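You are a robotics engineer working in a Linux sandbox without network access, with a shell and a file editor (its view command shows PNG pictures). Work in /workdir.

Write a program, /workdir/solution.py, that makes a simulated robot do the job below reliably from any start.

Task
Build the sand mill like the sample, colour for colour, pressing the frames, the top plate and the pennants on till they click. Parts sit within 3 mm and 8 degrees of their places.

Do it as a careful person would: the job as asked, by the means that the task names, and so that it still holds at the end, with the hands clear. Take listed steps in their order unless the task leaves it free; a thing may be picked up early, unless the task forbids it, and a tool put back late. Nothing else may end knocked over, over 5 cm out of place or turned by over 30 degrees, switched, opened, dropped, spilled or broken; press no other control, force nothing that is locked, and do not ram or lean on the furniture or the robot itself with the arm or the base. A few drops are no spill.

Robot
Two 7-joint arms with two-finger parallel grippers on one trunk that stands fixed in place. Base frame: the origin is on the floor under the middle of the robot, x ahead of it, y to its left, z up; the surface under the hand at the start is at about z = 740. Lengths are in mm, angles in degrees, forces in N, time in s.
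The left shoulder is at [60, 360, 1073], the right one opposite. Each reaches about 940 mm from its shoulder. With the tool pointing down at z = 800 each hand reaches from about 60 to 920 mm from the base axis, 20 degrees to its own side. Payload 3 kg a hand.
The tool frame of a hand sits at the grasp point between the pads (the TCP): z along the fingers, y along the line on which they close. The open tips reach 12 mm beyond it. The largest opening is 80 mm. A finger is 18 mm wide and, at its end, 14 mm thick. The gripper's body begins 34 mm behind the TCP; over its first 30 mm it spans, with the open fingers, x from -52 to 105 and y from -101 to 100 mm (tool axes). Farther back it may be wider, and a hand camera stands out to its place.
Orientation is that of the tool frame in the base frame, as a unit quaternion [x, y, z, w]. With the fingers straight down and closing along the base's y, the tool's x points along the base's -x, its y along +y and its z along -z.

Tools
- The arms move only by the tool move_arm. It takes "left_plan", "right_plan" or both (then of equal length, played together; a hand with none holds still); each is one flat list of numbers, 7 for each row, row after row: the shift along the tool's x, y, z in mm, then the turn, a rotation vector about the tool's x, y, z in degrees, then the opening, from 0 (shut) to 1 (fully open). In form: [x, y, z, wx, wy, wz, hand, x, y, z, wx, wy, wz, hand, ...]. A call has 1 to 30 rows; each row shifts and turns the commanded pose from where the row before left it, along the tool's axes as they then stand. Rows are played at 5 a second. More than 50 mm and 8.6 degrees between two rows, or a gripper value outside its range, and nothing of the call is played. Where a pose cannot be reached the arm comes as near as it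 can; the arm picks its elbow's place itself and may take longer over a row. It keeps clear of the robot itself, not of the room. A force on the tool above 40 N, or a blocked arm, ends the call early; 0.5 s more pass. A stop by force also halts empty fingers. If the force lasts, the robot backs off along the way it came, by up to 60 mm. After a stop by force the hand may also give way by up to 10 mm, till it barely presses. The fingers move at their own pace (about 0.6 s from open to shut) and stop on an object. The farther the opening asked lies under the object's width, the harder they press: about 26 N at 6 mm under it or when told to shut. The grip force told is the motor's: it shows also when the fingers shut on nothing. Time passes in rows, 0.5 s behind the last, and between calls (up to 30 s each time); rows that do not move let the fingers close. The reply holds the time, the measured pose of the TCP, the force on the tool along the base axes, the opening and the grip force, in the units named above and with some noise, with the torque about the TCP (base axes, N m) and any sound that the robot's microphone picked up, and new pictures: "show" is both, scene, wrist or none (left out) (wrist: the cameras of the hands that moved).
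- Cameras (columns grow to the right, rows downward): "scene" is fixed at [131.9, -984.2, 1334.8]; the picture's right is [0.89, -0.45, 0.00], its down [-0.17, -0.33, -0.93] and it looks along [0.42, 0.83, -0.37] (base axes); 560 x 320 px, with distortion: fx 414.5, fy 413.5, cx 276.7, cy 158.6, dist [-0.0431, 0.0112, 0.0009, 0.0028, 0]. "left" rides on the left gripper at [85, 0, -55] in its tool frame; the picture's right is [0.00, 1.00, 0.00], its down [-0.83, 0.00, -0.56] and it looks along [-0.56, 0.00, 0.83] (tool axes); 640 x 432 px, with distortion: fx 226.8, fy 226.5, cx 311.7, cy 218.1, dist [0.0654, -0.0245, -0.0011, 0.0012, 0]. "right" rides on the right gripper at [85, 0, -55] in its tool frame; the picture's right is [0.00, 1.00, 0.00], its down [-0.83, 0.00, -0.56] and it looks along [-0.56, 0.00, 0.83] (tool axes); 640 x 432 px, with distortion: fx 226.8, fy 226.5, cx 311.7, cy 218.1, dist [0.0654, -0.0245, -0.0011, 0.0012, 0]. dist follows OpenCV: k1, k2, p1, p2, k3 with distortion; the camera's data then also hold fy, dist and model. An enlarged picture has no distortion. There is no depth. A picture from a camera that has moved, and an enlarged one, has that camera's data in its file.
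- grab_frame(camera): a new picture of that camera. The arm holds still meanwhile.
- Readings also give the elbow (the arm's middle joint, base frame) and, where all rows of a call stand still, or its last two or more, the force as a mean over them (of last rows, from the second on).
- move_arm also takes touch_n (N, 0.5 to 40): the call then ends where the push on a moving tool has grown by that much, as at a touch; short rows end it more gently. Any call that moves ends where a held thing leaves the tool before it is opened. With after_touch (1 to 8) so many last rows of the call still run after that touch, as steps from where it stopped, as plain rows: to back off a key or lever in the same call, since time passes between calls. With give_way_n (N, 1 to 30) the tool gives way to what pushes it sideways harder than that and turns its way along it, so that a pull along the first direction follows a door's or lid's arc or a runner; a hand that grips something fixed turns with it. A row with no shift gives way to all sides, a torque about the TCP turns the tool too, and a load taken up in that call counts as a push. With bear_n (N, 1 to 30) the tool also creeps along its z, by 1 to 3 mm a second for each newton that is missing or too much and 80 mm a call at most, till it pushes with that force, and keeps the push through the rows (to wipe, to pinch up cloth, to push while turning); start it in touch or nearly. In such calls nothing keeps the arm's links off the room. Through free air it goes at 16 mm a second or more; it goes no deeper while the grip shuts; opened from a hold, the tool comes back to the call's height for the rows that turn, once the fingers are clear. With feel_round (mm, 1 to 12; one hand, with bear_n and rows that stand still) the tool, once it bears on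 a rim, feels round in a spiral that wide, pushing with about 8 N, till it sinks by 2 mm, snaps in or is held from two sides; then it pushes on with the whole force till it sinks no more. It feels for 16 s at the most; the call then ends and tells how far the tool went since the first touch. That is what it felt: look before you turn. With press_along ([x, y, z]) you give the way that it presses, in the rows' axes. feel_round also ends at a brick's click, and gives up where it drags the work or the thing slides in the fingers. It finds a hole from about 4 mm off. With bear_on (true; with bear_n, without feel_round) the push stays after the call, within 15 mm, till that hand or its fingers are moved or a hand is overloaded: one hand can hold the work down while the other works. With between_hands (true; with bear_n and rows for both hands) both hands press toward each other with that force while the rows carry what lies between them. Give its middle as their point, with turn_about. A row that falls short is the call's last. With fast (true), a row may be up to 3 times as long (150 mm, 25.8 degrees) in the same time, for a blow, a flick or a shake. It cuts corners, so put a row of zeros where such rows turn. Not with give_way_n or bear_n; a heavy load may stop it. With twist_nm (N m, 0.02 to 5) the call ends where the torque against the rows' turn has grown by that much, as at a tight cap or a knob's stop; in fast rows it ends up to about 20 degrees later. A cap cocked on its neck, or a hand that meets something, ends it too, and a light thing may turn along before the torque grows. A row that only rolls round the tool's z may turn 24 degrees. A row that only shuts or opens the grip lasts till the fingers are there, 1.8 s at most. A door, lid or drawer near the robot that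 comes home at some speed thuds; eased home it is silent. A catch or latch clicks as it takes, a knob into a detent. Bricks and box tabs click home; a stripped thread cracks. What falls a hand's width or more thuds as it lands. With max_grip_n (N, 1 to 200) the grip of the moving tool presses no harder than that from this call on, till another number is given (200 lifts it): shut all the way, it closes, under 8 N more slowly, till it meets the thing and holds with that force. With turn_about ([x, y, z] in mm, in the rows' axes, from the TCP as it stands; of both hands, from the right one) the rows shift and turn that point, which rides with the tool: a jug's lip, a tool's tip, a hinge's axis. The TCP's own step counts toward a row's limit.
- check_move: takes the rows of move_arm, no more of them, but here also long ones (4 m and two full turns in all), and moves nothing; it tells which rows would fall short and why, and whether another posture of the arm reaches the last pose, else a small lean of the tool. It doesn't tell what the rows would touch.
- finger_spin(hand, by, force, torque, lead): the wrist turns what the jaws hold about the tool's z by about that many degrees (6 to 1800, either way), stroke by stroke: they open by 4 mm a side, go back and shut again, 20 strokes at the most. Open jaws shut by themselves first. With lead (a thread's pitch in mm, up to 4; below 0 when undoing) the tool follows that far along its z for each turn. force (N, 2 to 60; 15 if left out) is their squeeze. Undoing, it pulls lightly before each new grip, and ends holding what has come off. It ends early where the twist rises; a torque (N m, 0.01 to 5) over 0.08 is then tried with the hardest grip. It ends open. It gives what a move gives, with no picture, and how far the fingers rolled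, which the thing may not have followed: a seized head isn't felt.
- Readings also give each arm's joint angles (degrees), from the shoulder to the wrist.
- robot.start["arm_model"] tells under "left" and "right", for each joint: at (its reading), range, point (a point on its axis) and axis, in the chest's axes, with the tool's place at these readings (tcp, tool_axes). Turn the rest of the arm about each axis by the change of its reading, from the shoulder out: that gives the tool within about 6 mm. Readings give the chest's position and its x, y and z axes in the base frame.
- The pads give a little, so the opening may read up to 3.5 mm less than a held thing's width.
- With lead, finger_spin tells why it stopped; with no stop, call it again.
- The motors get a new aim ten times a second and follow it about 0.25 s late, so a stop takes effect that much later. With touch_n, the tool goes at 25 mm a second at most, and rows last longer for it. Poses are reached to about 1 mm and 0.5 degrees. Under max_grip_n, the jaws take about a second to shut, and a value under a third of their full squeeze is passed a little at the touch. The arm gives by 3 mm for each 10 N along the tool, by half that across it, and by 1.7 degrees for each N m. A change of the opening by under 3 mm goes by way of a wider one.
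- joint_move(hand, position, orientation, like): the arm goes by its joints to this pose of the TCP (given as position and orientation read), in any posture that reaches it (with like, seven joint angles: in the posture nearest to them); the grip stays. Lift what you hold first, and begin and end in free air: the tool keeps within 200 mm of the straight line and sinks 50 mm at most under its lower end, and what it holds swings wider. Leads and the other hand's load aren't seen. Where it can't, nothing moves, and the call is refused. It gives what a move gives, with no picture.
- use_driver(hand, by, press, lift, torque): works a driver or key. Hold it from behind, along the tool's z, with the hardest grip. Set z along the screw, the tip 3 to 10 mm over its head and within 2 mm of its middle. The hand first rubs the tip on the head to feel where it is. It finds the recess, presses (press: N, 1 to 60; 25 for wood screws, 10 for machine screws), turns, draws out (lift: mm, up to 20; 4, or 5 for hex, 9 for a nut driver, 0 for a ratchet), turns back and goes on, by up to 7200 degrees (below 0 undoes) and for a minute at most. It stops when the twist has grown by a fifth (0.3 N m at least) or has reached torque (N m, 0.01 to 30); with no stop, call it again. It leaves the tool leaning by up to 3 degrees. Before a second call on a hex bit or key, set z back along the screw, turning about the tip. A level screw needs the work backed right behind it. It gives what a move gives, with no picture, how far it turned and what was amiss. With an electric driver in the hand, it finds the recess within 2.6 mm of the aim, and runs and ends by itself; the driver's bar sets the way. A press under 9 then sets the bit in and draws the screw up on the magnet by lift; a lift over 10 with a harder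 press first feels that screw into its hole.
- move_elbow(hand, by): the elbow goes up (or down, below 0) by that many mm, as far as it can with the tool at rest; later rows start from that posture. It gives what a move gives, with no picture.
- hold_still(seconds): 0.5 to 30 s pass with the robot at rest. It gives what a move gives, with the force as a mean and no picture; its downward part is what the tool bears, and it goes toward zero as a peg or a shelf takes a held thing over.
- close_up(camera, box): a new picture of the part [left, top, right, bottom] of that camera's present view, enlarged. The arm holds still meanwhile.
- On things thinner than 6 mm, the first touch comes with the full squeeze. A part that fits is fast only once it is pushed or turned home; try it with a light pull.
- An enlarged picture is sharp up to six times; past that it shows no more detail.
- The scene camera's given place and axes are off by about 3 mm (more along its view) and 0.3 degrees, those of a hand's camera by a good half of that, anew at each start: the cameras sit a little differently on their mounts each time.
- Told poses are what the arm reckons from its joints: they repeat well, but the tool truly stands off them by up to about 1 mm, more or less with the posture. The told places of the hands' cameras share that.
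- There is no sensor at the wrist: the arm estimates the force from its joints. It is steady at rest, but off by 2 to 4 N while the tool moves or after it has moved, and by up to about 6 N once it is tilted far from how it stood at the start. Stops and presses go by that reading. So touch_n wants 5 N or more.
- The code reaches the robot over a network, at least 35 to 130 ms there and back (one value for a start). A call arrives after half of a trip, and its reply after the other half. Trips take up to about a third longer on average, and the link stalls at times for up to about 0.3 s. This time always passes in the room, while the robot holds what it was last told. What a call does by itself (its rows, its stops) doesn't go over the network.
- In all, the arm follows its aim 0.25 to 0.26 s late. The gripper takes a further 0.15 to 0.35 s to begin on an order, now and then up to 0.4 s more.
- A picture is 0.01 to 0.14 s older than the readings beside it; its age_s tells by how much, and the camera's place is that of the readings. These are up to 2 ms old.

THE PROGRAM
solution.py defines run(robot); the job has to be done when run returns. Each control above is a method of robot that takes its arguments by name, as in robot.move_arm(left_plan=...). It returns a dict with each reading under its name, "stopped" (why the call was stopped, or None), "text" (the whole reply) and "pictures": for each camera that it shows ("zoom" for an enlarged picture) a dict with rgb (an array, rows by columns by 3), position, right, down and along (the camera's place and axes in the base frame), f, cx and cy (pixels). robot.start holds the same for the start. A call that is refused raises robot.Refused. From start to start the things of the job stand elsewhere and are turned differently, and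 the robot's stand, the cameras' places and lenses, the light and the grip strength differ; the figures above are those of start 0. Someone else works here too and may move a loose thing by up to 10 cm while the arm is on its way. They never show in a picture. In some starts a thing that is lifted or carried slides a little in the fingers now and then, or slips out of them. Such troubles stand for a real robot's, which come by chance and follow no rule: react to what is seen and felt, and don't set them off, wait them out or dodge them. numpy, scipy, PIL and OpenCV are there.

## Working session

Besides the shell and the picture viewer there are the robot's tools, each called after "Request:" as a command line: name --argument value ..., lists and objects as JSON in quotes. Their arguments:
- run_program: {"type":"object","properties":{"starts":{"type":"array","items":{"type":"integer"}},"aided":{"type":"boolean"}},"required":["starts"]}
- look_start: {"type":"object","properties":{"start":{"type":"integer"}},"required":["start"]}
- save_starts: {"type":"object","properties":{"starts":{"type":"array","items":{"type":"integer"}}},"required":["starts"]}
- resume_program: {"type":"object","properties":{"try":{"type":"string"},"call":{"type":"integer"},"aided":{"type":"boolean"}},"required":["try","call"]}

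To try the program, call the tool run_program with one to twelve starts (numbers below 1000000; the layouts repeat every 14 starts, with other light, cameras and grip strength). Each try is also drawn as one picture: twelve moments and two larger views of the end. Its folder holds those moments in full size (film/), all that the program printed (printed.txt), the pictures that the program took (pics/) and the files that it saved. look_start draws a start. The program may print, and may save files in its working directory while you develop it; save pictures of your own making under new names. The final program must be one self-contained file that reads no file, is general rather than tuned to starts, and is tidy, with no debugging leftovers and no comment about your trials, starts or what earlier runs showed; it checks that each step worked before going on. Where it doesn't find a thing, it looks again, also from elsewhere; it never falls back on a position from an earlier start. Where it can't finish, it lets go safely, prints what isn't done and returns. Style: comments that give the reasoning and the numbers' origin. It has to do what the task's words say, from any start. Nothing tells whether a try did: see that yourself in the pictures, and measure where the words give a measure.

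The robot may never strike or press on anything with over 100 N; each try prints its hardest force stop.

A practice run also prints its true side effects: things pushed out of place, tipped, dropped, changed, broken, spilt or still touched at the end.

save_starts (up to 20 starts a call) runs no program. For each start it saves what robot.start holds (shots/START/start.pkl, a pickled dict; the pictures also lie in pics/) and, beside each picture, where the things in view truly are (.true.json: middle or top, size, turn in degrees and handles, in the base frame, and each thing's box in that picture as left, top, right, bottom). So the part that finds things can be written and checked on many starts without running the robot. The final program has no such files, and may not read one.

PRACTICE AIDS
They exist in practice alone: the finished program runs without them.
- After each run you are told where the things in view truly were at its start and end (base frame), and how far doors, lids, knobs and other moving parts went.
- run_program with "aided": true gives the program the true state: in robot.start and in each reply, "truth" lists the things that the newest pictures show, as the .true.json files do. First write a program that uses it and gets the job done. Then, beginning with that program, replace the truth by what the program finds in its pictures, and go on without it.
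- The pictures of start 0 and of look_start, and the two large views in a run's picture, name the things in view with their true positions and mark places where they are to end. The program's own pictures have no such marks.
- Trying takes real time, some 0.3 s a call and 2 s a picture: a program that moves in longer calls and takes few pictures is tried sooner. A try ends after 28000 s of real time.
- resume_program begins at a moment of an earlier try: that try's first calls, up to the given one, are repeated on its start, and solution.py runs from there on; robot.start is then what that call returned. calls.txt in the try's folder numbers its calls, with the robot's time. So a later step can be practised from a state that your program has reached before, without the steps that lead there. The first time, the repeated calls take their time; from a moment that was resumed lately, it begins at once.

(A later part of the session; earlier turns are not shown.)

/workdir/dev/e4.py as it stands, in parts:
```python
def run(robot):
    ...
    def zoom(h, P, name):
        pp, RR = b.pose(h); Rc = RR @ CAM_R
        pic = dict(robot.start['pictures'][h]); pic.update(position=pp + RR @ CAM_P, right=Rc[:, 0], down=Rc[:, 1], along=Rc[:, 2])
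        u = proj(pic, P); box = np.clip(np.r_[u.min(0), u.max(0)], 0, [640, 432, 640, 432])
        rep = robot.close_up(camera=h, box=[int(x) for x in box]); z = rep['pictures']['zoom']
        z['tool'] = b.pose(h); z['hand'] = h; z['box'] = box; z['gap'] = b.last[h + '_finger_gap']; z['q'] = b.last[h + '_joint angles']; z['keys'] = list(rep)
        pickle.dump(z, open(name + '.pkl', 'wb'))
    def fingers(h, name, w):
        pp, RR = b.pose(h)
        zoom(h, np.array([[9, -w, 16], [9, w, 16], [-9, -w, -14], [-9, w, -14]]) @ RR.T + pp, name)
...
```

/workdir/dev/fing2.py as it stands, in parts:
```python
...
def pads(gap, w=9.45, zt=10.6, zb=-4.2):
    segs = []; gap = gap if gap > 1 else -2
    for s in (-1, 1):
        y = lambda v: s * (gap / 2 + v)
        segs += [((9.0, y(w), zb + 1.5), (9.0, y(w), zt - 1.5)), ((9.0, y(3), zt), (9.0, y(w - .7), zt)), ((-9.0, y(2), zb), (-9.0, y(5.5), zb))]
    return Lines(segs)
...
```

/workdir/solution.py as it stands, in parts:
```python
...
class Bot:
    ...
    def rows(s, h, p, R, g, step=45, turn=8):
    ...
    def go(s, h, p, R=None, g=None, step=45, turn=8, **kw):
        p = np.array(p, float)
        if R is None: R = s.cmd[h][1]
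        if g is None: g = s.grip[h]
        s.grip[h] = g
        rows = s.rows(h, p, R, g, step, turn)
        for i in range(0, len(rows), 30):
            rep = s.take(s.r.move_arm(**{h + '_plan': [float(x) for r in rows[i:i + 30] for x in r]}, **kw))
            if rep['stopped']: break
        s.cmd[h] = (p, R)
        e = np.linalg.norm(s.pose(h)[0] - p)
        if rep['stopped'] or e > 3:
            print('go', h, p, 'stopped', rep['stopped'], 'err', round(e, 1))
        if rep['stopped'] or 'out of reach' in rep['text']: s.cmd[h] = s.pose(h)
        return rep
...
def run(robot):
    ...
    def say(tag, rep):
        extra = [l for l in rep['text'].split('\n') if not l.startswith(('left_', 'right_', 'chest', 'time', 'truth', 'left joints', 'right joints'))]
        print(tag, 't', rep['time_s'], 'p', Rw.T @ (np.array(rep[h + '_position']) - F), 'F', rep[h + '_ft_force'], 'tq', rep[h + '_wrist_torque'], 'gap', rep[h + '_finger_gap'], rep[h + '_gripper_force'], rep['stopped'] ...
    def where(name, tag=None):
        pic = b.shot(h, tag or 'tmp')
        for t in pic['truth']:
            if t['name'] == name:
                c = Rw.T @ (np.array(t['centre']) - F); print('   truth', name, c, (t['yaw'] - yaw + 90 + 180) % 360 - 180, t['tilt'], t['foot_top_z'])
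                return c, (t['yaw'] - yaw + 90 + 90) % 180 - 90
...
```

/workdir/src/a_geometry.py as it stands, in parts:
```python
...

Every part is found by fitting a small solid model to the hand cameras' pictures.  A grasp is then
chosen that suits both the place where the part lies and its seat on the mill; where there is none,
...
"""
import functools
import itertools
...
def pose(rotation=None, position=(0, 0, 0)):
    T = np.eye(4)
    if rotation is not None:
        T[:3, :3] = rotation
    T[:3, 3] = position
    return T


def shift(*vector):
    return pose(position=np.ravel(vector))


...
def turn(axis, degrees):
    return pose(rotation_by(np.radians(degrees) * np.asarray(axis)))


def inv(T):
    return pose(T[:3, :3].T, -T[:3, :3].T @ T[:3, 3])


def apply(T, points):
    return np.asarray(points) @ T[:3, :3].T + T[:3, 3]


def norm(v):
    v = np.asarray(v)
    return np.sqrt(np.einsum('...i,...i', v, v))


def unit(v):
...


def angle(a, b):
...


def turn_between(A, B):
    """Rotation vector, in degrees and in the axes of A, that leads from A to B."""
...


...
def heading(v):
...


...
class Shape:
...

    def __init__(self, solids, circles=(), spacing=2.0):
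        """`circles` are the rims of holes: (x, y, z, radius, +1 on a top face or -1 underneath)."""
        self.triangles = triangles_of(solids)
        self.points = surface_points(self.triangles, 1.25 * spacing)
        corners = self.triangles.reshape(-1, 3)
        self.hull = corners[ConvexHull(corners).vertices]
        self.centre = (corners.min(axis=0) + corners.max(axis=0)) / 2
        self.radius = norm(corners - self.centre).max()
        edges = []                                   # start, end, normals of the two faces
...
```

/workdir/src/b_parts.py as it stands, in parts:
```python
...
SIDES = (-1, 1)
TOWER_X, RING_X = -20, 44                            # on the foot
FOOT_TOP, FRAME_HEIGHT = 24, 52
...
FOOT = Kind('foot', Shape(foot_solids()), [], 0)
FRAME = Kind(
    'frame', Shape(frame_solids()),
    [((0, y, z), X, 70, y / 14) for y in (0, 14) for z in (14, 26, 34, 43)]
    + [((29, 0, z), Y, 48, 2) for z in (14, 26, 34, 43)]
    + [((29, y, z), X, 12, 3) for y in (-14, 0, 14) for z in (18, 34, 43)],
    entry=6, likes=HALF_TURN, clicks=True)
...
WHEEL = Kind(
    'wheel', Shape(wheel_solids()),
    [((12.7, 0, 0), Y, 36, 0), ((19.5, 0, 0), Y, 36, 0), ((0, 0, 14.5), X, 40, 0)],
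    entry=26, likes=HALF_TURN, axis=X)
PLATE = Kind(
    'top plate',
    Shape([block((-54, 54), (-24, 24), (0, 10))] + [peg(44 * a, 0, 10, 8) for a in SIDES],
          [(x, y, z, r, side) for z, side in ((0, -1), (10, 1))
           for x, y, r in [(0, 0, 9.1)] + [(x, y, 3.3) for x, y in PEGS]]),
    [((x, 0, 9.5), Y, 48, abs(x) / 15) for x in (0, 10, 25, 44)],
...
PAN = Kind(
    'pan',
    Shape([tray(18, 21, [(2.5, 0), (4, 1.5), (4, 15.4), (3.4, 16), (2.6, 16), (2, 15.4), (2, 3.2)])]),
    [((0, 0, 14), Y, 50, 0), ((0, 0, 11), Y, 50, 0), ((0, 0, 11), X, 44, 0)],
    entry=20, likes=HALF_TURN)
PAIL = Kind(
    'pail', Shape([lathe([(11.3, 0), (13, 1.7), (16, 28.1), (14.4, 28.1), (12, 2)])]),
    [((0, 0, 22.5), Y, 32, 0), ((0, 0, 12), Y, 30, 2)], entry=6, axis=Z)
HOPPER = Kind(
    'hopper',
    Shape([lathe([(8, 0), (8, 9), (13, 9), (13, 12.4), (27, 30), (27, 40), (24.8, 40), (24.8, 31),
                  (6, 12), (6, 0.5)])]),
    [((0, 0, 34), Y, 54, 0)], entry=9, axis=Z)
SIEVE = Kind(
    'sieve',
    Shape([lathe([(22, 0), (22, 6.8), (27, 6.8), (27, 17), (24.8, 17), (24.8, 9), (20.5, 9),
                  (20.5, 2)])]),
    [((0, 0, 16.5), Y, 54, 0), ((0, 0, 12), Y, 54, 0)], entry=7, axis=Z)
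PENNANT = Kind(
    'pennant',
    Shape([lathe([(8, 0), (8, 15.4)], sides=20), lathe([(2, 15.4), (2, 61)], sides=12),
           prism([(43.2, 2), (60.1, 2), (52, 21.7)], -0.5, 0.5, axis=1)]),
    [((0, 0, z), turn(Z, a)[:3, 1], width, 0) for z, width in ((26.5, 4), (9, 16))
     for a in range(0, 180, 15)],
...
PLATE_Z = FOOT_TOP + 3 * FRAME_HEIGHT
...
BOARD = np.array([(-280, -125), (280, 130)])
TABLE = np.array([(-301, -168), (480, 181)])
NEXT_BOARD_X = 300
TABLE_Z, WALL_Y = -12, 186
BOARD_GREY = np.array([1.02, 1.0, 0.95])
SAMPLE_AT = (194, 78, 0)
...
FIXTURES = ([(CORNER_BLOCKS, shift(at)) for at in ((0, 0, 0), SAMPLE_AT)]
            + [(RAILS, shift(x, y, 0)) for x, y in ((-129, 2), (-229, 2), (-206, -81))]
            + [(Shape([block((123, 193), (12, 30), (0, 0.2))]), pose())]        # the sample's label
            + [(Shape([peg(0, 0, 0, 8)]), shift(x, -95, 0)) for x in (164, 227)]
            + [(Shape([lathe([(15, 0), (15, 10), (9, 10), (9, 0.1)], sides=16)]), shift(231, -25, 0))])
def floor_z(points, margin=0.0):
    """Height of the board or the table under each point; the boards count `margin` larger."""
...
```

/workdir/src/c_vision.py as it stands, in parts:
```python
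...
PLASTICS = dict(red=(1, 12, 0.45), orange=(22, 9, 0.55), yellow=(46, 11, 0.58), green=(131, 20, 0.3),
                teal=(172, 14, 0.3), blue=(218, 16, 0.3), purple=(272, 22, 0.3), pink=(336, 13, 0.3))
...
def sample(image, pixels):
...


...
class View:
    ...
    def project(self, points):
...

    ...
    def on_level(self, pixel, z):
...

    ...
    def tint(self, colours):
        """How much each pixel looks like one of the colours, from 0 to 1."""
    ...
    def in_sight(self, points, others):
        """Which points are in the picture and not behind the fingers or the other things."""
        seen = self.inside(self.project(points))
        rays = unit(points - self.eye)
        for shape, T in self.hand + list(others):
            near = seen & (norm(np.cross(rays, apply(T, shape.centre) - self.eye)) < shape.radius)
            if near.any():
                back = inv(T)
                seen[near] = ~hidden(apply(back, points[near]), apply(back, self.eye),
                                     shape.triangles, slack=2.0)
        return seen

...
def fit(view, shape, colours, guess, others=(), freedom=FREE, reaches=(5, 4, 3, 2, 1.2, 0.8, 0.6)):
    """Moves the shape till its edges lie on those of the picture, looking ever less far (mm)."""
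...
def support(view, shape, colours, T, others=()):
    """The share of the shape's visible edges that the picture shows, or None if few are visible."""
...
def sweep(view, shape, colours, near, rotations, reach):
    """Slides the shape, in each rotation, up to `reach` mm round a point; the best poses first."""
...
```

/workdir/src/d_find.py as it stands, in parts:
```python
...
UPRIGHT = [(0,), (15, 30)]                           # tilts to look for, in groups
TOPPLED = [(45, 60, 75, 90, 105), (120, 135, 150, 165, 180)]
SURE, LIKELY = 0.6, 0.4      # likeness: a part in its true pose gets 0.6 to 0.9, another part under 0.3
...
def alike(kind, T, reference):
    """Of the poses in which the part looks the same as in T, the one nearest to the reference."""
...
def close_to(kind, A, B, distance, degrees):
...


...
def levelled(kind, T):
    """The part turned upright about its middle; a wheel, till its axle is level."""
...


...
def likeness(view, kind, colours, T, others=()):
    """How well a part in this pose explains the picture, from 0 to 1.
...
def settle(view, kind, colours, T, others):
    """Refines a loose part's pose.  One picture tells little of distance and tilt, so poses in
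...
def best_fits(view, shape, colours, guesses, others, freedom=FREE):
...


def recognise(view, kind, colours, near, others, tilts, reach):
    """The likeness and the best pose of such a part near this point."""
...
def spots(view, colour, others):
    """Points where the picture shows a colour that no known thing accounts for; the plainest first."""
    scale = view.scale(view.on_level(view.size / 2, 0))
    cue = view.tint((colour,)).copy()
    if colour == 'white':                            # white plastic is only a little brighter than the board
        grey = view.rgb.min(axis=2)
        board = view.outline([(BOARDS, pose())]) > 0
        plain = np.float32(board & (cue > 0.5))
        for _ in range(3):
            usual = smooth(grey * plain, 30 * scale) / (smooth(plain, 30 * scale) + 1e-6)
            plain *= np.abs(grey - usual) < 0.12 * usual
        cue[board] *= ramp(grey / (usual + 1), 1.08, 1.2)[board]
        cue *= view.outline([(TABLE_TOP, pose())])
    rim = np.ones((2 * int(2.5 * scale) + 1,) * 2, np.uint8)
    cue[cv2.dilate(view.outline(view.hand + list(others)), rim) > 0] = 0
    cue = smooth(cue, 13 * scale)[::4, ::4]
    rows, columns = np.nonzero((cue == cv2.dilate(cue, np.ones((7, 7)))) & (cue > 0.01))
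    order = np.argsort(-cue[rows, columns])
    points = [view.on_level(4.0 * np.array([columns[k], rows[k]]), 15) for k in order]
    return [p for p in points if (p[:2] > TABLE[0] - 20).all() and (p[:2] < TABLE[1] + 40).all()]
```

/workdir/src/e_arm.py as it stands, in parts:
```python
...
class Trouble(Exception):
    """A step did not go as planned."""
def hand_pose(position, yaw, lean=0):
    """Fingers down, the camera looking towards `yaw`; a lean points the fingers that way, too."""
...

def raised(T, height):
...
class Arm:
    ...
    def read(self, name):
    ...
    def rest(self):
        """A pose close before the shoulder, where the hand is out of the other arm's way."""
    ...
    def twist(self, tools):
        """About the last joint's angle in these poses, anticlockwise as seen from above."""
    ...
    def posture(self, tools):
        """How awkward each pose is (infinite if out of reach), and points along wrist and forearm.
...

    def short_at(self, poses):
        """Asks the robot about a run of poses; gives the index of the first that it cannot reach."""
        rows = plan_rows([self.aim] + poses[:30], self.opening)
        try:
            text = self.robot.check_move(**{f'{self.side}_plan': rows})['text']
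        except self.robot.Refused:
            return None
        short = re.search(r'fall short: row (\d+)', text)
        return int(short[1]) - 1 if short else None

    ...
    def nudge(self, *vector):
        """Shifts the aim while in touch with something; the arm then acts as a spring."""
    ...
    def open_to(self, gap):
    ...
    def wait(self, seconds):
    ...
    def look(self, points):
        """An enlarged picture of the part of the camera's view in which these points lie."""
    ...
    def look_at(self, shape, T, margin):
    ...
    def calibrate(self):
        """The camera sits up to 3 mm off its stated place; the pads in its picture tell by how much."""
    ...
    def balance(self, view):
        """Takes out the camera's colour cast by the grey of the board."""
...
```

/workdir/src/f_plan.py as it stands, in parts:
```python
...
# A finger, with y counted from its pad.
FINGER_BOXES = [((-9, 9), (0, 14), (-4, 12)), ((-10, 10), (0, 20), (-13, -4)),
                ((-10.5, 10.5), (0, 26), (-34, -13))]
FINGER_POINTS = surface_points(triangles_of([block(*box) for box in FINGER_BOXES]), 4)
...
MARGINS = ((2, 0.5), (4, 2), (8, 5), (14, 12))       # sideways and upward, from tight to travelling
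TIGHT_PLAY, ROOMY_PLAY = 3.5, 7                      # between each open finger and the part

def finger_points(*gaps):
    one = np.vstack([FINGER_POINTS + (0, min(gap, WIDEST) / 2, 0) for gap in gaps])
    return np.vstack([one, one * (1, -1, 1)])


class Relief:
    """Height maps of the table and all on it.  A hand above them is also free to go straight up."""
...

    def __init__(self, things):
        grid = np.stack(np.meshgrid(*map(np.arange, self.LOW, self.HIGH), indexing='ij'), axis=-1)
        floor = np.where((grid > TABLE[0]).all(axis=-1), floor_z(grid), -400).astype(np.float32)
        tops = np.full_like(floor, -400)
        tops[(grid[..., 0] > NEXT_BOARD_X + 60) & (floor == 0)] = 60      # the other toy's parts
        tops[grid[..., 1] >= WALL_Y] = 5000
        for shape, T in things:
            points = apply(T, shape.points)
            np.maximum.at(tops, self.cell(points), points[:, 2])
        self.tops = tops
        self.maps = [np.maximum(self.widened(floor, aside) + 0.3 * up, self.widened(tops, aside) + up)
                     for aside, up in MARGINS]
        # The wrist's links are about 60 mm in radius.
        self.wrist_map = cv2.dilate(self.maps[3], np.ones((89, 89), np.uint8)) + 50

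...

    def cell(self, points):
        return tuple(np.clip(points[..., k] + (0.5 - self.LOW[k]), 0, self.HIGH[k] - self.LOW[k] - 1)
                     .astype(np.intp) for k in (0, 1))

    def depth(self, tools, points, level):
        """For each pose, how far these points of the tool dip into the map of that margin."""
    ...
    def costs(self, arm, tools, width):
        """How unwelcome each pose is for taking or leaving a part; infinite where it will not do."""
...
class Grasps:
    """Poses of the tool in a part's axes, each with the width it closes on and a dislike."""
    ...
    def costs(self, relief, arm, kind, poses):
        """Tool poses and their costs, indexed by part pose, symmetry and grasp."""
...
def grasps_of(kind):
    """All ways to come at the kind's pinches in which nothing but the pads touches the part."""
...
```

```bash
cd /workdir && python3 - <<'E'
s=open('src/b_parts.py').read()
s=s.replace("BOARD_GREY = np.array([1.02, 1.0, 0.95])","BOARD_GREY = np.array([1.04, 1.0, 0.91])             # its red, green and blue under a plain camera")
s=s.replace("((12.7, 0, 0), Y","((12.3, 0, 0), Y")
open('src/b_parts.py','w').write(s)
s=open('src/f_plan.py').read()
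s=s.replace("""FINGER_BOXES = [((-9, 9), (0, 14), (-4, 12)), ((-10, 10), (0, 20), (-13, -4)),
                ((-10.5, 10.5), (0, 26), (-34, -13))]""","""FINGER_BOXES = [((-9, 9), (0, 14), (-4, 12)), ((-9, 9), (3, 20), (-13, -4)),
                ((-10, 10), (8, 26), (-24, -13)), ((-10.5, 10.5), (0, 26), (-34, -24))]""")
old=s[s.index("    def __init__(self, things):"):s.index("    def cell(self")]
s=s.replace(old,'''    def __init__(self, things, snug=()):
        """The things in `snug` get 2 mm less margin: the fingers have to work close by them."""
        grid = np.stack(np.meshgrid(*map(np.arange, self.LOW, self.HIGH), indexing='ij'), axis=-1)
        floor = np.where((grid > TABLE[0]).all(axis=-1), floor_z(grid), -400).astype(np.float32)
        tops, snug_tops = np.full((2, *floor.shape), -400, np.float32)
        tops[(grid[..., 0] > NEXT_BOARD_X + 60) & (floor == 0)] = 45      # the other toy's parts
        tops[grid[..., 1] >= WALL_Y] = 5000
        for heights, group in ((tops, things), (snug_tops, snug)):
            for shape, T in group:
                points = apply(T, shape.points)
                np.maximum.at(heights, self.cell(points), points[:, 2])
        self.tops = np.maximum(tops, snug_tops)
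        self.maps = [np.max([cv2.dilate(floor, disc(aside)) + 0.3 * up, cv2.dilate(tops, disc(aside)) + up,
                             cv2.erode(cv2.dilate(snug_tops, disc(aside + 1)), disc(3)) + up], axis=0)
                     for aside, up in MARGINS]
        # The wrist's links are about 60 mm in radius.
        self.wrist_map = cv2.dilate(self.maps[3], np.ones((89, 89), np.uint8)) + 50

''')
s=s.replace("def finger_points(","""def disc(radius):
    return cv2.getStructuringElement(cv2.MORPH_ELLIPSE, (2 * radius + 1,) * 2)


def finger_points(""")
open('src/f_plan.py','w').write(s)
s=open('src/c_vision.py').read()
s=s.replace("""            near = seen & (norm(np.cross(rays, apply(T, shape.centre) - self.eye)) < shape.radius)
""","""            offset = apply(T, shape.centre) - self.eye
            near = seen & (offset @ offset - (rays @ offset) ** 2 < shape.radius ** 2)
""")
open('src/c_vision.py','w').write(s)
E
cat > src/g_bench.py <<'E'


# ----------------------------------------------------------------------------------------------
# Knowing where everything is
# ----------------------------------------------------------------------------------------------

BOARD_LEVEL = 740 - TABLE_Z                          # in the base frame: the board lies on the table
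# Places to look from: position of the TCP, yaw and lean.  The first three show the whole board,
# the others look round and over the mill.
LOOKOUTS = [((-190, -108, 285), 90, 8), ((0, -115, 285), 90, 10), ((190, -108, 285), 90, 8),
            ((-170, 20, 230), 40, 10), ((60, -90, 300), 100, 15), ((-60, -150, 200), 90, 0),
            ((230, -130, 200), 90, 0), ((-230, -130, 200), 90, 0)]


class Part:
    def __init__(self, kind, colours, base=None, seat=(0, 0, 0)):
        self.kind, self.colours = kind, tuple(colours.split())
        self.base, self.seat = base, shift(seat)     # the part that it goes on, and where on it
        self.pose = None                             # None while it is unknown or in a hand
        self.last_seen = np.zeros(3)
        self.done = False

    def __str__(self):
        return f'{self.colours[-1]} {self.kind.name}'

    @property
    def thing(self):
        return self.kind.shape, self.pose

    @property
    def design(self):
        """Its place on a foot that stands at the origin."""
        return self.base.design @ self.seat if self.base else pose()

    @property
    def place(self):
        return (self.base.pose if self.base.done else self.base.place) @ self.seat


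def mill_parts():
    """The foot, then the parts in an order in which each can still be lowered into its place."""
    foot = base = Part(FOOT, 'teal')
    parts = [foot, Part(PAN, 'white', foot, (TOWER_X, 0, 4.4)), Part(PAIL, 'purple', foot, (RING_X, 0, 4.4))]
    seat = (TOWER_X, 0, FOOT_TOP)
    for frame_colour, wheel_colour in (('blue', 'yellow'), ('red', 'pink'), ('green', 'orange')):
        base, seat = Part(FRAME, frame_colour, base, seat), (0, 0, FRAME_HEIGHT)
        parts += [base, Part(WHEEL, wheel_colour, base, (0, 0, 29))]
    plate = Part(PLATE, 'white', base, seat)
    hopper = Part(HOPPER, 'yellow', plate, (0, 0, 1))
    return (parts + [plate, hopper, Part(SIEVE, 'green', hopper, (0, 0, 33.2))]
            + [Part(PENNANT, 'white red', plate, (44 * a, 0, 10)) for a in (1, -1)])


class Bench:
    """The two arms and what is known of the things before them.  One arm works at a time."""

    def __init__(self, robot):
        self.arms = [Arm(robot, side, shift(0, 0, BOARD_LEVEL)) for side in ('left', 'right')]
        self.arm = None
        self.foot, *self.parts = mill_parts()
        self.sample = [(p.kind.shape, shift(SAMPLE_AT) @ p.design) for p in (self.foot, *self.parts)]
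        self.load = None                             # the part in the hand, and its pose in the tool frame
        self.held = None

    def things(self, *but):
        return FIXTURES + self.sample + [p.thing for p in (self.foot, *self.parts)
                                         if p.pose is not None and p not in but]

    def travel(self, goal):
        load = None if self.load is None else apply(self.held, self.load.kind.shape.points[::5])
        route = Relief(self.things()).route(self.arm, self.arm.tool, goal, self.arm.opening, load)
        if route is None:
            raise Trouble('no free way')
        self.arm.go(*route, step=45 if self.load is None else 30)

    def use(self, arm):
        if self.arm not in (None, arm):
            self.travel(self.arm.rest)
        self.arm = arm

    def find_foot(self):
        """Sets the work frame on the bare foot; the sample's foot is too built over to pass for it."""
        for arm in self.arms:
            arm.calibrate()
        for yaw in (None, 0, 35, -35):
            finds = [(0, None)]
            for arm in self.arms:
                if yaw is not None:
                    arm.go(hand_pose(arm.rest[:3, 3], yaw, 15))
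                wide = arm.look(apply(arm.tool @ CAMERA, [(-200, -200, 100), (200, 200, 100)]))
                for spot in spots(wide, 'teal', [])[:3]:
                    view = arm.look_at(FOOT.shape, shift(spot - FOOT.shape.centre), 45)
                    finds.append(recognise(view, FOOT, self.foot.colours, spot, [], [(0,)], 60))
            score, found = max(finds, key=first)
            if score > LIKELY:
                self.centre_on(found)
                self.foot.done = True
                for arm in self.arms:
                    arm.go(arm.rest)
                return
        raise Trouble('the foot of the mill was not found')

    def centre_on(self, foot):
        for arm in self.arms:
            arm.work = arm.work @ shift(*foot[:2, 3], 0) @ turn(Z, heading(foot[:3, 0]))
            arm.aim = arm.tool
        self.foot.pose = pose()

    def go_to_lookout(self, lookout):
        position, yaw, lean = lookout
        for back in (0, 30, 60, 90):
            T = hand_pose(position - back * Y, yaw, lean + back / 10)
            cost, arm = min(((arm.posture(T[None])[0][0] + (arm is not self.arm), arm)
                             for arm in self.arms), key=first)
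            if cost < 3.5:
                break
        self.use(arm)
        arm.opening = WIDEST
        self.travel(T)

    def strip(self, x):
        """A picture of the table's whole depth, round this x."""
        return self.arm.look([(x + 130 * a, y, z) for a in SIDES for y, z in ((-180, -12), (180, 60))])

    def survey(self):
        """Measures the foot once more from nearer by, reads the sample and finds the loose parts."""
        self.go_to_lookout(LOOKOUTS[1])
        view = self.arm.look_at(FOOT.shape, pose(), 15)
        score, found = recognise(view, FOOT, self.foot.colours, FOOT.shape.centre, [], [(0,)], 15)
        if score > LIKELY:
            self.centre_on(found)
        for k in (1, 0, 2) if self.arm is self.arms[0] else (1, 2, 0):
            x = LOOKOUTS[k][0][0]
            self.go_to_lookout(LOOKOUTS[k])
            if (self.arm.gains == 1).all():
                self.arm.balance(self.strip(x))
            if k == 2:
                self.read_sample()
            self.scan(x, UPRIGHT + TOPPLED)

    def read_sample(self):
        """Gives the frames and the wheels their order by the colours seen on the sample."""
        view = self.arm.look(np.add(SAMPLE_AT, [(-80, -40, 0), (80, 40, PLATE_Z), (80, -40, PLATE_Z)]))
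        for kind in (FRAME, WHEEL):
            parts = [p for p in self.parts if p.kind is kind]
            looks = [(p.colours, p.pose, p.last_seen) for p in parts]
            shown = np.zeros((3, 3))
            for level, part in enumerate(parts):
                points = apply(shift(SAMPLE_AT) @ part.design, kind.shape.points[::3])
                pixels = view.project(points[view.in_sight(points, self.sample)])
                if len(pixels):
                    shown[level] = [sample(view.tint(look[0]), pixels[None]).mean() for look in looks]
            order = max(itertools.permutations(range(3)), key=lambda o: shown[range(3), o].sum())
            for part, k in zip(parts, order):
                part.colours, part.pose, part.last_seen = looks[k]

    def identify(self, view, parts, near, tilts, reach):
        """Which of these parts is near this point?  Toppled poses are tried only if others fail."""
        best = (0, None, None)
        for groups in (tilts[:2], tilts[2:]):
            if best[0] < SURE:
                for part in {p.kind: p for p in parts[::-1]}.values():
                    found = recognise(view, part.kind, part.colours, near, self.things(part), groups, reach)
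                    best = max(best, (*found, part), key=first)
        return best

    def scan(self, x, tilts):
        """Looks for all missing parts on a strip of the table, and at each likely one closely."""
        view = self.strip(x)
        for colour in [*PLASTICS, 'white']:
            tried = []
            while len(tried) < 5:
                missing = [p for p in self.parts if p.pose is None and colour in p.colours]
                fresh = [s for s in (spots(view, colour, self.things()) if missing else [])
                         if on_table(s) and abs(s[0] - x) < 150 and all(norm(s - t) > 25 for t in tried)]
                if not fresh:
                    break
                tried.append(fresh[0])
                score, T, part = self.identify(view, missing, fresh[0], tilts, 35)
                if score > 0.2:
                    close = self.arm.look_at(part.kind.shape, T, 14)
                    score, T, part = self.identify(close, missing if score < LIKELY else [part],
                                                   apply(T, part.kind.shape.centre), tilts, 12)
                    if score > LIKELY:
                        part.pose, part.last_seen = T, T[:3, 3]

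    def search(self, part):
        """Looks for a part from one place after another, first where it was last seen."""
        for lookouts in (LOOKOUTS[:3], LOOKOUTS[3:]):
            for lookout in sorted(lookouts, key=lambda l: abs(l[0][0] - part.last_seen[0])):
                try:
                    self.go_to_lookout(lookout)
                except Trouble:
                    continue
                self.scan(lookout[0][0] + 200 * np.cos(np.radians(lookout[1])), UPRIGHT + TOPPLED)
                if part.pose is not None:
                    return
        raise Trouble('it was not found')

    def measure(self, part):
        """Takes a loose part's pose afresh from close by; forgets it if the part is not there."""
        kind, others = part.kind, self.things(part)
        view = self.arm.look_at(*part.thing, 10)
        score, T = settle(view, kind, part.colours, fit(view, kind.shape, part.colours, part.pose, others),
                          others)
        if score < SURE:
            near = apply(part.pose, kind.shape.centre)
            score, T = max((score, T), self.identify(view, [part], near, UPRIGHT + TOPPLED, 15)[:2], key=first)
        part.pose = T if score > LIKELY else None

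    def measure_held(self):
        """Takes the pose of the part in the hand, where it may have slid or swung between the pads."""
        part, tool = self.load, self.arm.tool
        shape, guess = part.kind.shape, tool @ self.held
        view = self.arm.look_at(shape, guess, 6)
        T = fit(view, shape, part.colours, guess, (), (5, 5, 5, 5, 5, 5))
        if likeness(view, part.kind, part.colours, T) < SURE:
            swings = [(tool @ turn(Y, a) @ turn(Z, b) @ self.held)[:3, :3]
                      for a in range(-48, 49, 6) for b in (-10, 0, 10)]
            guesses = sweep(view, shape, part.colours, apply(guess, shape.centre), swings, 18)
            T = best_fits(view, shape, part.colours, [T] + guesses[:8], ())[0]
        self.held = inv(tool) @ T

    def measure_base(self, base):
        """Takes the pose of the part of the mill that is to be built on."""
        others = self.things(base) + ([(self.load.kind.shape, self.arm.tool @ self.held)] if self.load else [])
        view = self.arm.look_at(*base.thing, 6)
        T = fit(view, base.kind.shape, base.colours, base.pose, others, (5, 5, 0.5, 0.05, 0.05, 3),
                (3, 2.5, 2, 1.2, 0.8, 0.6))
        if (support(view, base.kind.shape, base.colours, T, others) or 0) > LIKELY:
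            base.pose = levelled(base.kind, T)
E
cat > src/h_job.py <<'E'


# ----------------------------------------------------------------------------------------------
# Building
# ----------------------------------------------------------------------------------------------

Move = collections.namedtuple('Move', 'cost arm pick put width seats')


def hover_over(tool, relief, width):
    """A pose clear of the part, from which the fingers slide straight on to their places."""
    closing = tool[:3, 1]
    rise = unit(Z - closing * closing[2])
    height = max(35, relief.depth(tool[None], finger_points(0, width), 3)[0])
    return shift(min(height, 80) * rise / rise[2]) @ tool


def free_spots(relief, radius, near):
    """A few places on the board, well apart, with room for a part of this radius and for fingers."""
    room = cv2.distanceTransform(np.uint8(relief.tops < 1), cv2.DIST_L2, 5)
    grid = np.mgrid[tuple(slice(low + radius, high - radius, 10) for low, high in BOARD.T)].reshape(2, -1).T
    spare = room[relief.cell(grid)] - radius
    merit = np.minimum(spare, 35) - 0.03 * norm(grid - near[:2]) - 0.2 * np.maximum(grid[:, 1] + 30, 0)
    chosen = []
    for k in np.argsort(-merit):
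        if len(chosen) < 4 and spare[k] > 2 and all(norm(grid[k] - c) > 70 for c in chosen):
            chosen.append(grid[k])
    return chosen


class Builder(Bench):

    # Choosing a move

    def moves_to(self, part, relief, goals, later, seats):
        """Ways to take the part to one of the goals; `later` is the cost still to come after each."""
        moves, grasps = [], grasps_of(part.kind)
        for arm in self.arms:
            picks, pick_cost = (a[0] for a in grasps.costs(relief, arm, part.kind, [part.pose]))
            pick_cost += grasps.dislikes * (1 + seats) + 0.7 * (arm is not self.arm)
            tilt = np.degrees(np.arccos(np.clip(-grasps.tools[:, 2, 2], -1, 1)))
            merit = pick_cost.min(axis=0) + np.minimum(tilt / 25, 4) ** 2
            useful = [k for k in np.argsort(merit)[:400 if seats else 80] if np.isfinite(merit[k])]
            if not useful or not len(goals):
                continue
            puts, put_cost = grasps.only(useful).costs(relief, arm, part.kind, goals)
            put_cost += np.reshape(later, (-1, 1, 1))
            puts, put_cost = puts.reshape(-1, len(useful), 4, 4), put_cost.reshape(-1, len(useful))
            for n, k in enumerate(useful):
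                for i, j in itertools.product(np.argsort(pick_cost[:, k])[:5], np.argsort(put_cost[:, n])[:5]):
                    cost = pick_cost[i, k] + put_cost[j, n]
                    if np.isfinite(cost):
                        cost += abs(arm.twist(picks[i, k]) - arm.twist(puts[j, n])) / 300
                        moves.append(Move(cost, arm, picks[i, k], puts[j, n], grasps.widths[k], seats))
        return moves

    def seating_costs(self, part, relief, poses):
        """For each pose that the part might be in, the cost of the best move from there to its seat."""
        best, grasps = np.full(len(poses), np.inf), grasps_of(part.kind)
        for arm in self.arms:
            cost = grasps.costs(relief, arm, part.kind, [part.place])[1][0].min(axis=0) + 2 * grasps.dislikes
            useful = [k for k in np.argsort(cost)[:400 if len(poses) == 1 else 30] if np.isfinite(cost[k])]
            if useful and len(poses):
                picks = grasps.only(useful).costs(relief, arm, part.kind, poses)[1]
                best = np.minimum(best, (picks + cost[useful]).min(axis=(1, 2)))
        return best

    def relief_at_turn(self, part):
        """The table as it will be when the parts before this one are on the mill."""
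        before = [p for p in self.parts[:self.parts.index(part)] if not p.done]
        built = [(p.kind.shape, p.place) for p in before if p is not part.base]
        base = part.base.thing if part.base.done else (part.base.kind.shape, part.base.place)
        return Relief(self.things(part, part.base, *before) + built, [base])

    def resting_poses(self, part, relief, near):
        """Poses on free spots of the board in which the part can be left standing."""
        kind = part.kind
        yaws = [0] if kind.axis is Z else range(0, 360 // len(kind.likes), 30)
        radius = norm(kind.shape.hull[:, :2]).max()
        return [shift(*spot, -kind.shape.hull[:, 2].min()) @ turn(Z, yaw)
                for spot in free_spots(relief, radius + 3, near) for yaw in yaws]

    def moves_aside(self, part):
        relief = Relief(self.things(part))
        goals = self.resting_poses(part, relief, part.pose[:3, 3])
        later = self.seating_costs(part, self.relief_at_turn(part), goals)
        return self.moves_to(part, relief, goals, np.minimum(later, 25) + 5, False)

    def first_possible(self, part, moves):
        """The cheapest move that has free ways and that the robot says it can make."""
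        relief, without, refused = Relief(self.things()), Relief(self.things(part)), []

        def was_refused(arm, T):
            return any(arm is other and norm(T[:3, 3] - P[:3, 3]) < 12 and norm(turn_between(T, P)) < 12
                       for other, P in refused)

        for move in sorted(moves, key=first):
            arm = move.arm
            if len(refused) > 25:
                break
            if was_refused(arm, move.pick) or was_refused(arm, move.put):
                continue
            self.use(arm)
            hover = hover_over(move.pick, relief, move.width)
            load = apply(inv(move.pick) @ part.pose, part.kind.shape.points[::5])
            there = relief.route(arm, arm.tool, hover, move.width + 2 * ROOMY_PLAY)
            onward = there and without.route(arm, hover, raised(move.put, 50), move.width, load)
            if not onward:
                refused.append((arm, move.put if there else move.pick))
                continue
            short = arm.short_at(there + [move.pick] + onward + [move.put])
            if short is None:
                return move
            refused.append((arm, move.put if short > len(there) else move.pick))
        return None

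    # Carrying it out

    def holding(self):
        return self.load is not None and self.arm.gap > 1.5

    def pick_up(self, part, move):
        arm, kind, planned = self.arm, part.kind, part.pose
        relief, grasp = Relief(self.things(part)), inv(planned) @ move.pick
        arm.opening = min(WIDEST, move.width + 2 * relief.play(move.pick, move.width))
        lift = (hover_over(move.pick, Relief(self.things()), move.width) - move.pick)[:3, 3]
        self.travel(shift(lift) @ move.pick)
        self.measure(part)
        if part.pose is None or not close_to(kind, part.pose, planned, 7, 7):
            raise Trouble('it has moved')
        tool = alike(kind, part.pose, planned) @ grasp
        tips = apply(tool, finger_points(move.width, arm.opening))
        tool = raised(tool, np.clip((floor_z(tips) + 0.8 - tips[:, 2]).max(), 0, 3))
        arm.go(shift(lift) @ tool)
        arm.go(shift(0.1 * lift) @ tool, step=10, touch_n=10)
        arm.go(tool)
        self.load, self.held, part.pose = part, inv(arm.tool) @ part.pose, None
        arm.open_to(0)
        if not self.holding() or abs(arm.gap - move.width) > 4:
            self.let_go(move.width, lift)
            raise Trouble('the fingers missed it')
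        arm.go(shift(lift) @ tool, step=12)

    def let_go(self, width, lift=None):
        """Opens the fingers and draws them away; the part is taken to stay where it is."""
        arm, part = self.arm, self.load
        arm.go(arm.tool)                             # eases off any push
        play = Relief(self.things()).play(arm.tool, width)
        part.pose, self.load = arm.tool @ self.held, None
        part.last_seen = part.pose[:3, 3]
        arm.open_to(width + 2 * play)
        arm.go(hover_over(arm.tool, Relief(self.things()), width) if lift is None else shift(lift) @ arm.tool,
               step=15)

    def lower(self, target, entry, clicks):
        """Feels the held part down to the target; says whether it got there (and clicked)."""
        arm = self.arm
        arm.go(raised(target, entry + 5), step=15)
        arm.go(raised(target, entry + 2))
        arm.sounds.clear()
        idle, wiggles = arm.read('ft_force')[2], [1.2, 2.2]
        for _ in range(30):
            above, lag = (arm.tool - target)[2, 3], (arm.tool - arm.aim)[2, 3]
            push = arm.read('ft_force')[2] - idle
            if clicks and any('snap' in sound or 'click' in sound for sound in arm.sounds):
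                return True
            if above < 2.5:
                # A click takes some 5 N; a loose part is down as soon as the arm hangs back.
                if above < -4 or (push > 20 if clicks else lag > 1.3):
                    return not clicks
            elif lag > 3 or push > 9:                # caught on a rim
                if not wiggles:
                    return False
                radius = wiggles.pop(0)
                arm.play([shift(radius * turn(Z, a)[:3, 0]) @ arm.aim for a in range(0, 450, 45)] + [arm.aim])
                continue
            arm.nudge(0, 0, -1.5 if above < 3 else -2.5)
        return False

    def seat(self, part, move):
        arm, kind, target = self.arm, part.kind, move.put
        for offset in ((0, 0), (0, 0), (1.5, 0), (-1.5, 0), (0, 1.5), (0, -1.5)):
            self.travel(raised(target, 80 if kind is PLATE else 50))
            self.measure_base(part.base)
            self.measure_held()
            place = alike(kind, part.place, move.put @ self.held)
            target = place @ inv(self.held)
            if kind is WHEEL:                        # share the room between the walls with the fingers
                along = inv(self.held)[0, 3]
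                target = shift(-np.sign(along) * np.clip(abs(along) - 11.5, 0, 3.5) / 2 * place[:3, 0]) @ target
            target = shift(apply(turn(Z, heading(target[:3, 0])), (*offset, 0))) @ target
            if np.isinf(Relief(self.things(part.base)).costs(arm, raised(target, 2)[None], arm.gap)[0]):
                raise Trouble('it has slipped too far in the fingers')
            if self.lower(target, kind.entry, kind.clicks):
                part.done = True
                self.let_go(arm.gap)
                return self.check(part)
            arm.go(raised(arm.tool, 12))
        raise Trouble('it would not go home')

    def check(self, part):
        """Looks whether a part that only lies in its place is really there."""
        if not part.kind.clicks:
            view, others = self.arm.look_at(*part.thing, 10), self.things(part)
            T = fit(view, part.kind.shape, part.colours, part.pose, others, (5, 5, 1, 5, 5, 5))
            score = support(view, part.kind.shape, part.colours, T, others)
            if score is not None and not (score > LIKELY and close_to(part.kind, T, part.place, 2.7, 7)):
                part.done, part.pose = False, T if score > LIKELY else None
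                raise Trouble('it does not sit right')
        part.pose = alike(part.kind, part.place, part.pose)

    def set_down(self, part, put):
        self.travel(raised(put, 25))
        planned = put @ self.held
        self.measure_held()
        self.lower(planned @ inv(alike(part.kind, self.held, inv(put) @ planned)), 0, False)
        self.let_go(self.arm.gap)

    def carry_out(self, part, move):
        self.pick_up(part, move)
        if move.seats:
            self.seat(part, move)
        else:
            self.set_down(part, move.put)

    def recover(self):
        """Empties the hand, on a free spot if it still holds something, and lifts it clear."""
        arm, part = self.arm, self.load
        arm.wait(1)
        if self.holding():
            relief = Relief(self.things())
            goals = self.resting_poses(part, relief, arm.tool[:3, 3])
            puts, cost = Grasps([(inv(self.held), arm.gap, 0)]).costs(relief, arm, part.kind, goals)
            self.set_down(part, puts.reshape(-1, 4, 4)[cost.argmin()])
        else:
            if part is not None:
                part.last_seen, self.load = arm.tool[:3, 3], None
            arm.go(raised(arm.tool, 40), step=20)

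    def advance(self, part):
        """One step towards having the part on the mill."""
        if part.pose is None:
            self.search(part)
        moves = self.moves_to(part, self.relief_at_turn(part), [part.place], [0], True)
        if min(map(first, moves), default=np.inf) > 12:
            moves += self.moves_aside(part)
        move = self.first_possible(part, moves)
        if move is None:
            raise Trouble('no grasp is within reach')
        self.carry_out(part, move)

    def build(self):
        self.find_foot()
        self.survey()
        for part in self.parts:
            for _ in range(6):
                try:
                    self.advance(part)
                except Trouble as trouble:
                    print(f'{part}: {trouble}')
                    self.recover()
                if part.done:
                    break
            else:
                if part.kind.clicks:
                    break
        self.use(None)


def run(robot):
    builder = Builder(robot)
    builder.build()
    print('Not done:', [str(p) for p in builder.parts if not p.done])
E
python3 - <<'E'
s=open('src/d_find.py').read()
s=s.replace("""    points = [view.on_level(4.0 * np.array([columns[k], rows[k]]), 15) for k in order]
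    return [p for p in points if (p[:2] > TABLE[0] - 20).all() and (p[:2] < TABLE[1] + 40).all()]
""","""    return [view.on_level(4.0 * np.array([columns[k], rows[k]]), 15) for k in order]


def on_table(point):
    return (point[:2] > TABLE[0] - 20).all() and point[1] < TABLE[1, 1] + 50
""")
open('src/d_find.py','w').write(s)
E
sed -i 's/^import functools$/import collections\nimport functools/' src/a_geometry.py
cat > dev/hooks.py <<'E'


# ---- development hooks (not part of the final program) ----
import time as _time, pickle as _pickle, traceback as _tb
np.set_printoptions(precision=1, suppress=True, linewidth=200)
_S = dict(b=None, n=0, t=0, calls=0, t0=_time.process_time(), truth={})
_log = open('log.txt', 'w')
def log(*a): _log.write(f"[{_S['t']:.0f}s c{_S['calls']} p{_S['n']}] " + ' '.join(map(str, a)) + '\n'); _log.flush()
_print = print
def print(*a): log('!!', *a)
def fmt(T): return 'None' if T is None else f'{T[:3, 3]} y{heading(T[:3, 0]):.1f} t{angle(T[:3, 2], Z):.1f}'
def fmtt(T): return f'{T[:3, 3].round()} yaw{heading(-T[:3, 0]):.0f} pitch{np.degrees(np.arcsin(-T[2, 0])):.0f} roll{np.degrees(np.arcsin(T[2, 1])):.0f}'
def _wrap(cls, name):
    def deco(f):
        old = getattr(cls, name); setattr(cls, name, lambda self, *a, **k: f(old, self, *a, **k))
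    return deco
@_wrap(Arm, 'take')
def _(old, self, reply):
    old(self, reply); _S['t'] = reply.get('time_s', _S['t']); _S['calls'] += 1
    if reply.get('heard'): log('  heard', reply['heard'])
    if reply.get('stopped') or 'out of reach' in reply['text']: log('  STOP', self.side, reply['stopped'], [v for k, v in reply.items() if 'reach' in k], fmtt(self.tool), self.read('joint angles'))
    if reply.get('truth') and reply.get('pictures'): _S['truth'] = reply['truth']
    if f'{self.side}_joint angles' in reply: _Q.append((self.side, self.work, self.tool, self.read('joint angles'), self.read('elbow')))
_Q = []
@_wrap(Arm, 'short_at')
def _(old, self, poses):
    r = old(self, poses); _S['calls'] += 1
    if r is not None: log('  short at', r, 'of', len(poses), self.side, fmtt(poses[r]), 'cost', self.posture(poses[r][None])[0], 'twist %.0f' % self.twist(poses[r]), _S.get('why'))
    return r
@_wrap(View, '__init__')
def _(old, self, picture, camera, gains=1.0, hand=()):
    old(self, picture, camera, gains, hand); _S['n'] += 1; _S['view'] = self; b = _S['b']
    _pickle.dump(dict(pic={k: picture[k] for k in ('f', 'cx', 'cy')}, camera=camera, gains=gains, hand=[T for _, T in hand], work=b.arms[0].work, truth=_S['truth'],
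                      poses=[p.pose for p in (b.foot, *b.parts)], done=[p.done for p in (b.foot, *b.parts)], load=b.load and b.parts.index(b.load), held=b.held), open(f"v{_S['n']:03d}.pkl", 'wb'))
def terr(part, T):
    if T is None or not _S['truth']: return ''
    c = apply(T, part.kind.shape.centre); W = inv(_S['b'].arms[0].work)
    e = [c - apply(W, t['centre']) for t in _S['truth'] if t['name'].startswith(part.colours[-1]) and t['name'].endswith(part.kind.name)]
    return f'err{min(e, key=norm)}' if e else ''
@_wrap(Bench, 'identify')
def _(old, self, view, parts, near, tilts, reach):
    t = _time.process_time(); r = old(self, view, parts, near, tilts, reach); log('  identify', near.round(), reach, '->', r[2], '%.2f' % r[0], fmt(r[1]), terr(r[2], r[1]), '%.1fs' % (_time.process_time() - t)); return r
@_wrap(Bench, 'centre_on')
def _(old, self, foot): old(self, foot); log('foot', fmt(foot), 'mounts', *[(a.mount - CAMERA)[:3, 3] for a in self.arms])
@_wrap(Bench, 'read_sample')
def _(old, self): old(self); log('sample', *[p.colours[0] for p in self.parts[2:8]])
@_wrap(Bench, 'measure')
def _(old, self, part):
    P = part.pose; r = old(self, part); T = part.pose
    log('  measure', part, fmt(T), '' if T is None else f'moved{(T - P)[:3, 3]} s{likeness(_S["view"], part.kind, part.colours, T, self.things(part)):.2f}', terr(part, T)); return r
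@_wrap(Bench, 'measure_held')
def _(old, self):
    P = self.held; r = old(self); part = self.load; T = alike(part.kind, self.held, P)
    log('  held d', (T - P)[:3, 3], P[:3, :3] @ turn_between(P, T), 'gap', self.arm.gap, f's{likeness(_S["view"], part.kind, part.colours, self.arm.tool @ self.held):.2f}', terr(part, self.arm.tool @ T)); return r
@_wrap(Bench, 'measure_base')
def _(old, self, base):
    P = base.pose; r = old(self, base); o = self.things(base) + ([(self.load.kind.shape, self.arm.tool @ self.held)] if self.load else [])
    log('  base', base, fmt(base.pose), 'd', (base.pose - P)[:3, 3], 's%.2f' % (support(_S['view'], base.kind.shape, base.colours, base.pose, o) or -1), terr(base, base.pose)); return r
@_wrap(Builder, 'lower')
def _(old, self, target, *a):
    c = _S['calls']; r = old(self, target, *a); log('  lower', r, 'off', (self.arm.tool - target)[:3, 3], 'F', self.arm.read('ft_force'), 'calls', _S['calls'] - c); return r
@_wrap(Builder, 'carry_out')
def _(old, self, part, move):
    log('MOVE', part, 'seat' if move.seats else 'ASIDE', move.arm.side, 'cost %.1f w%.0f' % (move.cost, move.width), fmtt(move.pick), '->', fmtt(move.put)); return old(self, part, move)
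@_wrap(Builder, '__init__')
def _(old, self, robot): _S['b'] = self; old(self, robot)
_run = run
def run(robot):
    cm = robot.check_move
    def check(**k):
        r = cm(**k); _S['why'] = r['text'][r['text'].find('('):][:110]; return r
    try: robot.check_move = check
    except Exception: pass
    try: _run(robot)
    except Exception: log('CRASH', _tb.format_exc())
    log('END cpu %.0f' % (_time.process_time() - _S['t0'])); _pickle.dump(_Q, open('joints.pkl', 'wb'))
E
cat > build.sh <<'E'
#!/bin/bash
# build.sh [final]
cd /workdir; cat src/*.py > solution.py; [ "$1" = final ] || cat dev/hooks.py >> solution.py
python3 -c "import ast;ast.parse(open('solution.py').read())" && wc -l solution.py
E
chmod +x build.sh; ./build.sh
```

```text
1723 solution.py
```

Request:
run_program --starts '[2]' --aided true

```text
start 2: the program ran to its end; ended at 45 s after 36 calls; force stops 0; side effects: none; picture: runs/010_start2/film.png
truly, at the start (base frame, mm): white catch pan middle [598.0, -43.0, 760.0], turned 38.0 degrees; purple pail middle [566.0, -142.0, 754.0], turned 21.0 degrees; yellow mill wheel middle [717.0, 208.0, 770.0], turned -90.0 degrees; pink mill wheel middle [634.0, 185.0, 770.0], turned -90.0 degrees; orange mill wheel middle [717.0, 108.0, 770.0], turned -90.0 degrees; yellow hopper middle [690.0, -252.0, 773.0], turned -90.0 degrees; green sieve middle [682.0, -157.0, 760.0], turned -90.0 degrees; blue frame middle [844.0, 108.0, 781.0], turned -150.0 degrees; red frame middle [812.0, 0.0, 781.0], turned -90.0 degrees; green frame middle [790.0, 221.0, 781.0], turned -30.0 degrees; white top plate middle [630.0, 65.0, 761.0], turned -90.0 degrees; red pennant middle [834.0, -83.0, 782.0], turned -16.0 degrees; red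 pennant middle [620.0, -255.0, 782.0], turned -90.0 degrees; sample mill middle [793.0, -211.0, 878.0], turned -90.0 degrees; teal mill foot middle [715.0, -21.0, 767.0], turned -90.0 degrees; mill work board middle [718.0, -20.0, 751.0], turned -90.0 degrees
truly, at the end (base frame, mm): white catch pan middle [598.0, -43.0, 760.0], turned 38.0 degrees; purple pail middle [566.0, -142.0, 754.0], turned 21.0 degrees; yellow mill wheel middle [717.0, 208.0, 770.0], turned -90.0 degrees; pink mill wheel middle [634.0, 185.0, 770.0], turned -90.0 degrees; orange mill wheel middle [717.0, 108.0, 770.0], turned -90.0 degrees; yellow hopper middle [690.0, -252.0, 773.0], turned -90.0 degrees; green sieve middle [682.0, -157.0, 760.0], turned -90.0 degrees; blue frame middle [844.0, 108.0, 781.0], turned -150.0 degrees; red frame middle [812.0, 0.0, 781.0], turned -90.0 degrees; green frame middle [790.0, 221.0, 781.0], turned -30.0 degrees; white top plate middle [630.0, 65.0, 761.0], turned -90.0 degrees; red pennant middle [834.0, -83.0, 782.0], turned -16.0 degrees; red pennant middle [620.0, -255.0, 782.0], turned -90.0 degrees; teal mill foot middle [715.0, -21.0, 767.0], turned -90.0 degrees; mill work board middle [718.0, -20.0, 751.0], turned -90.0 degrees
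```

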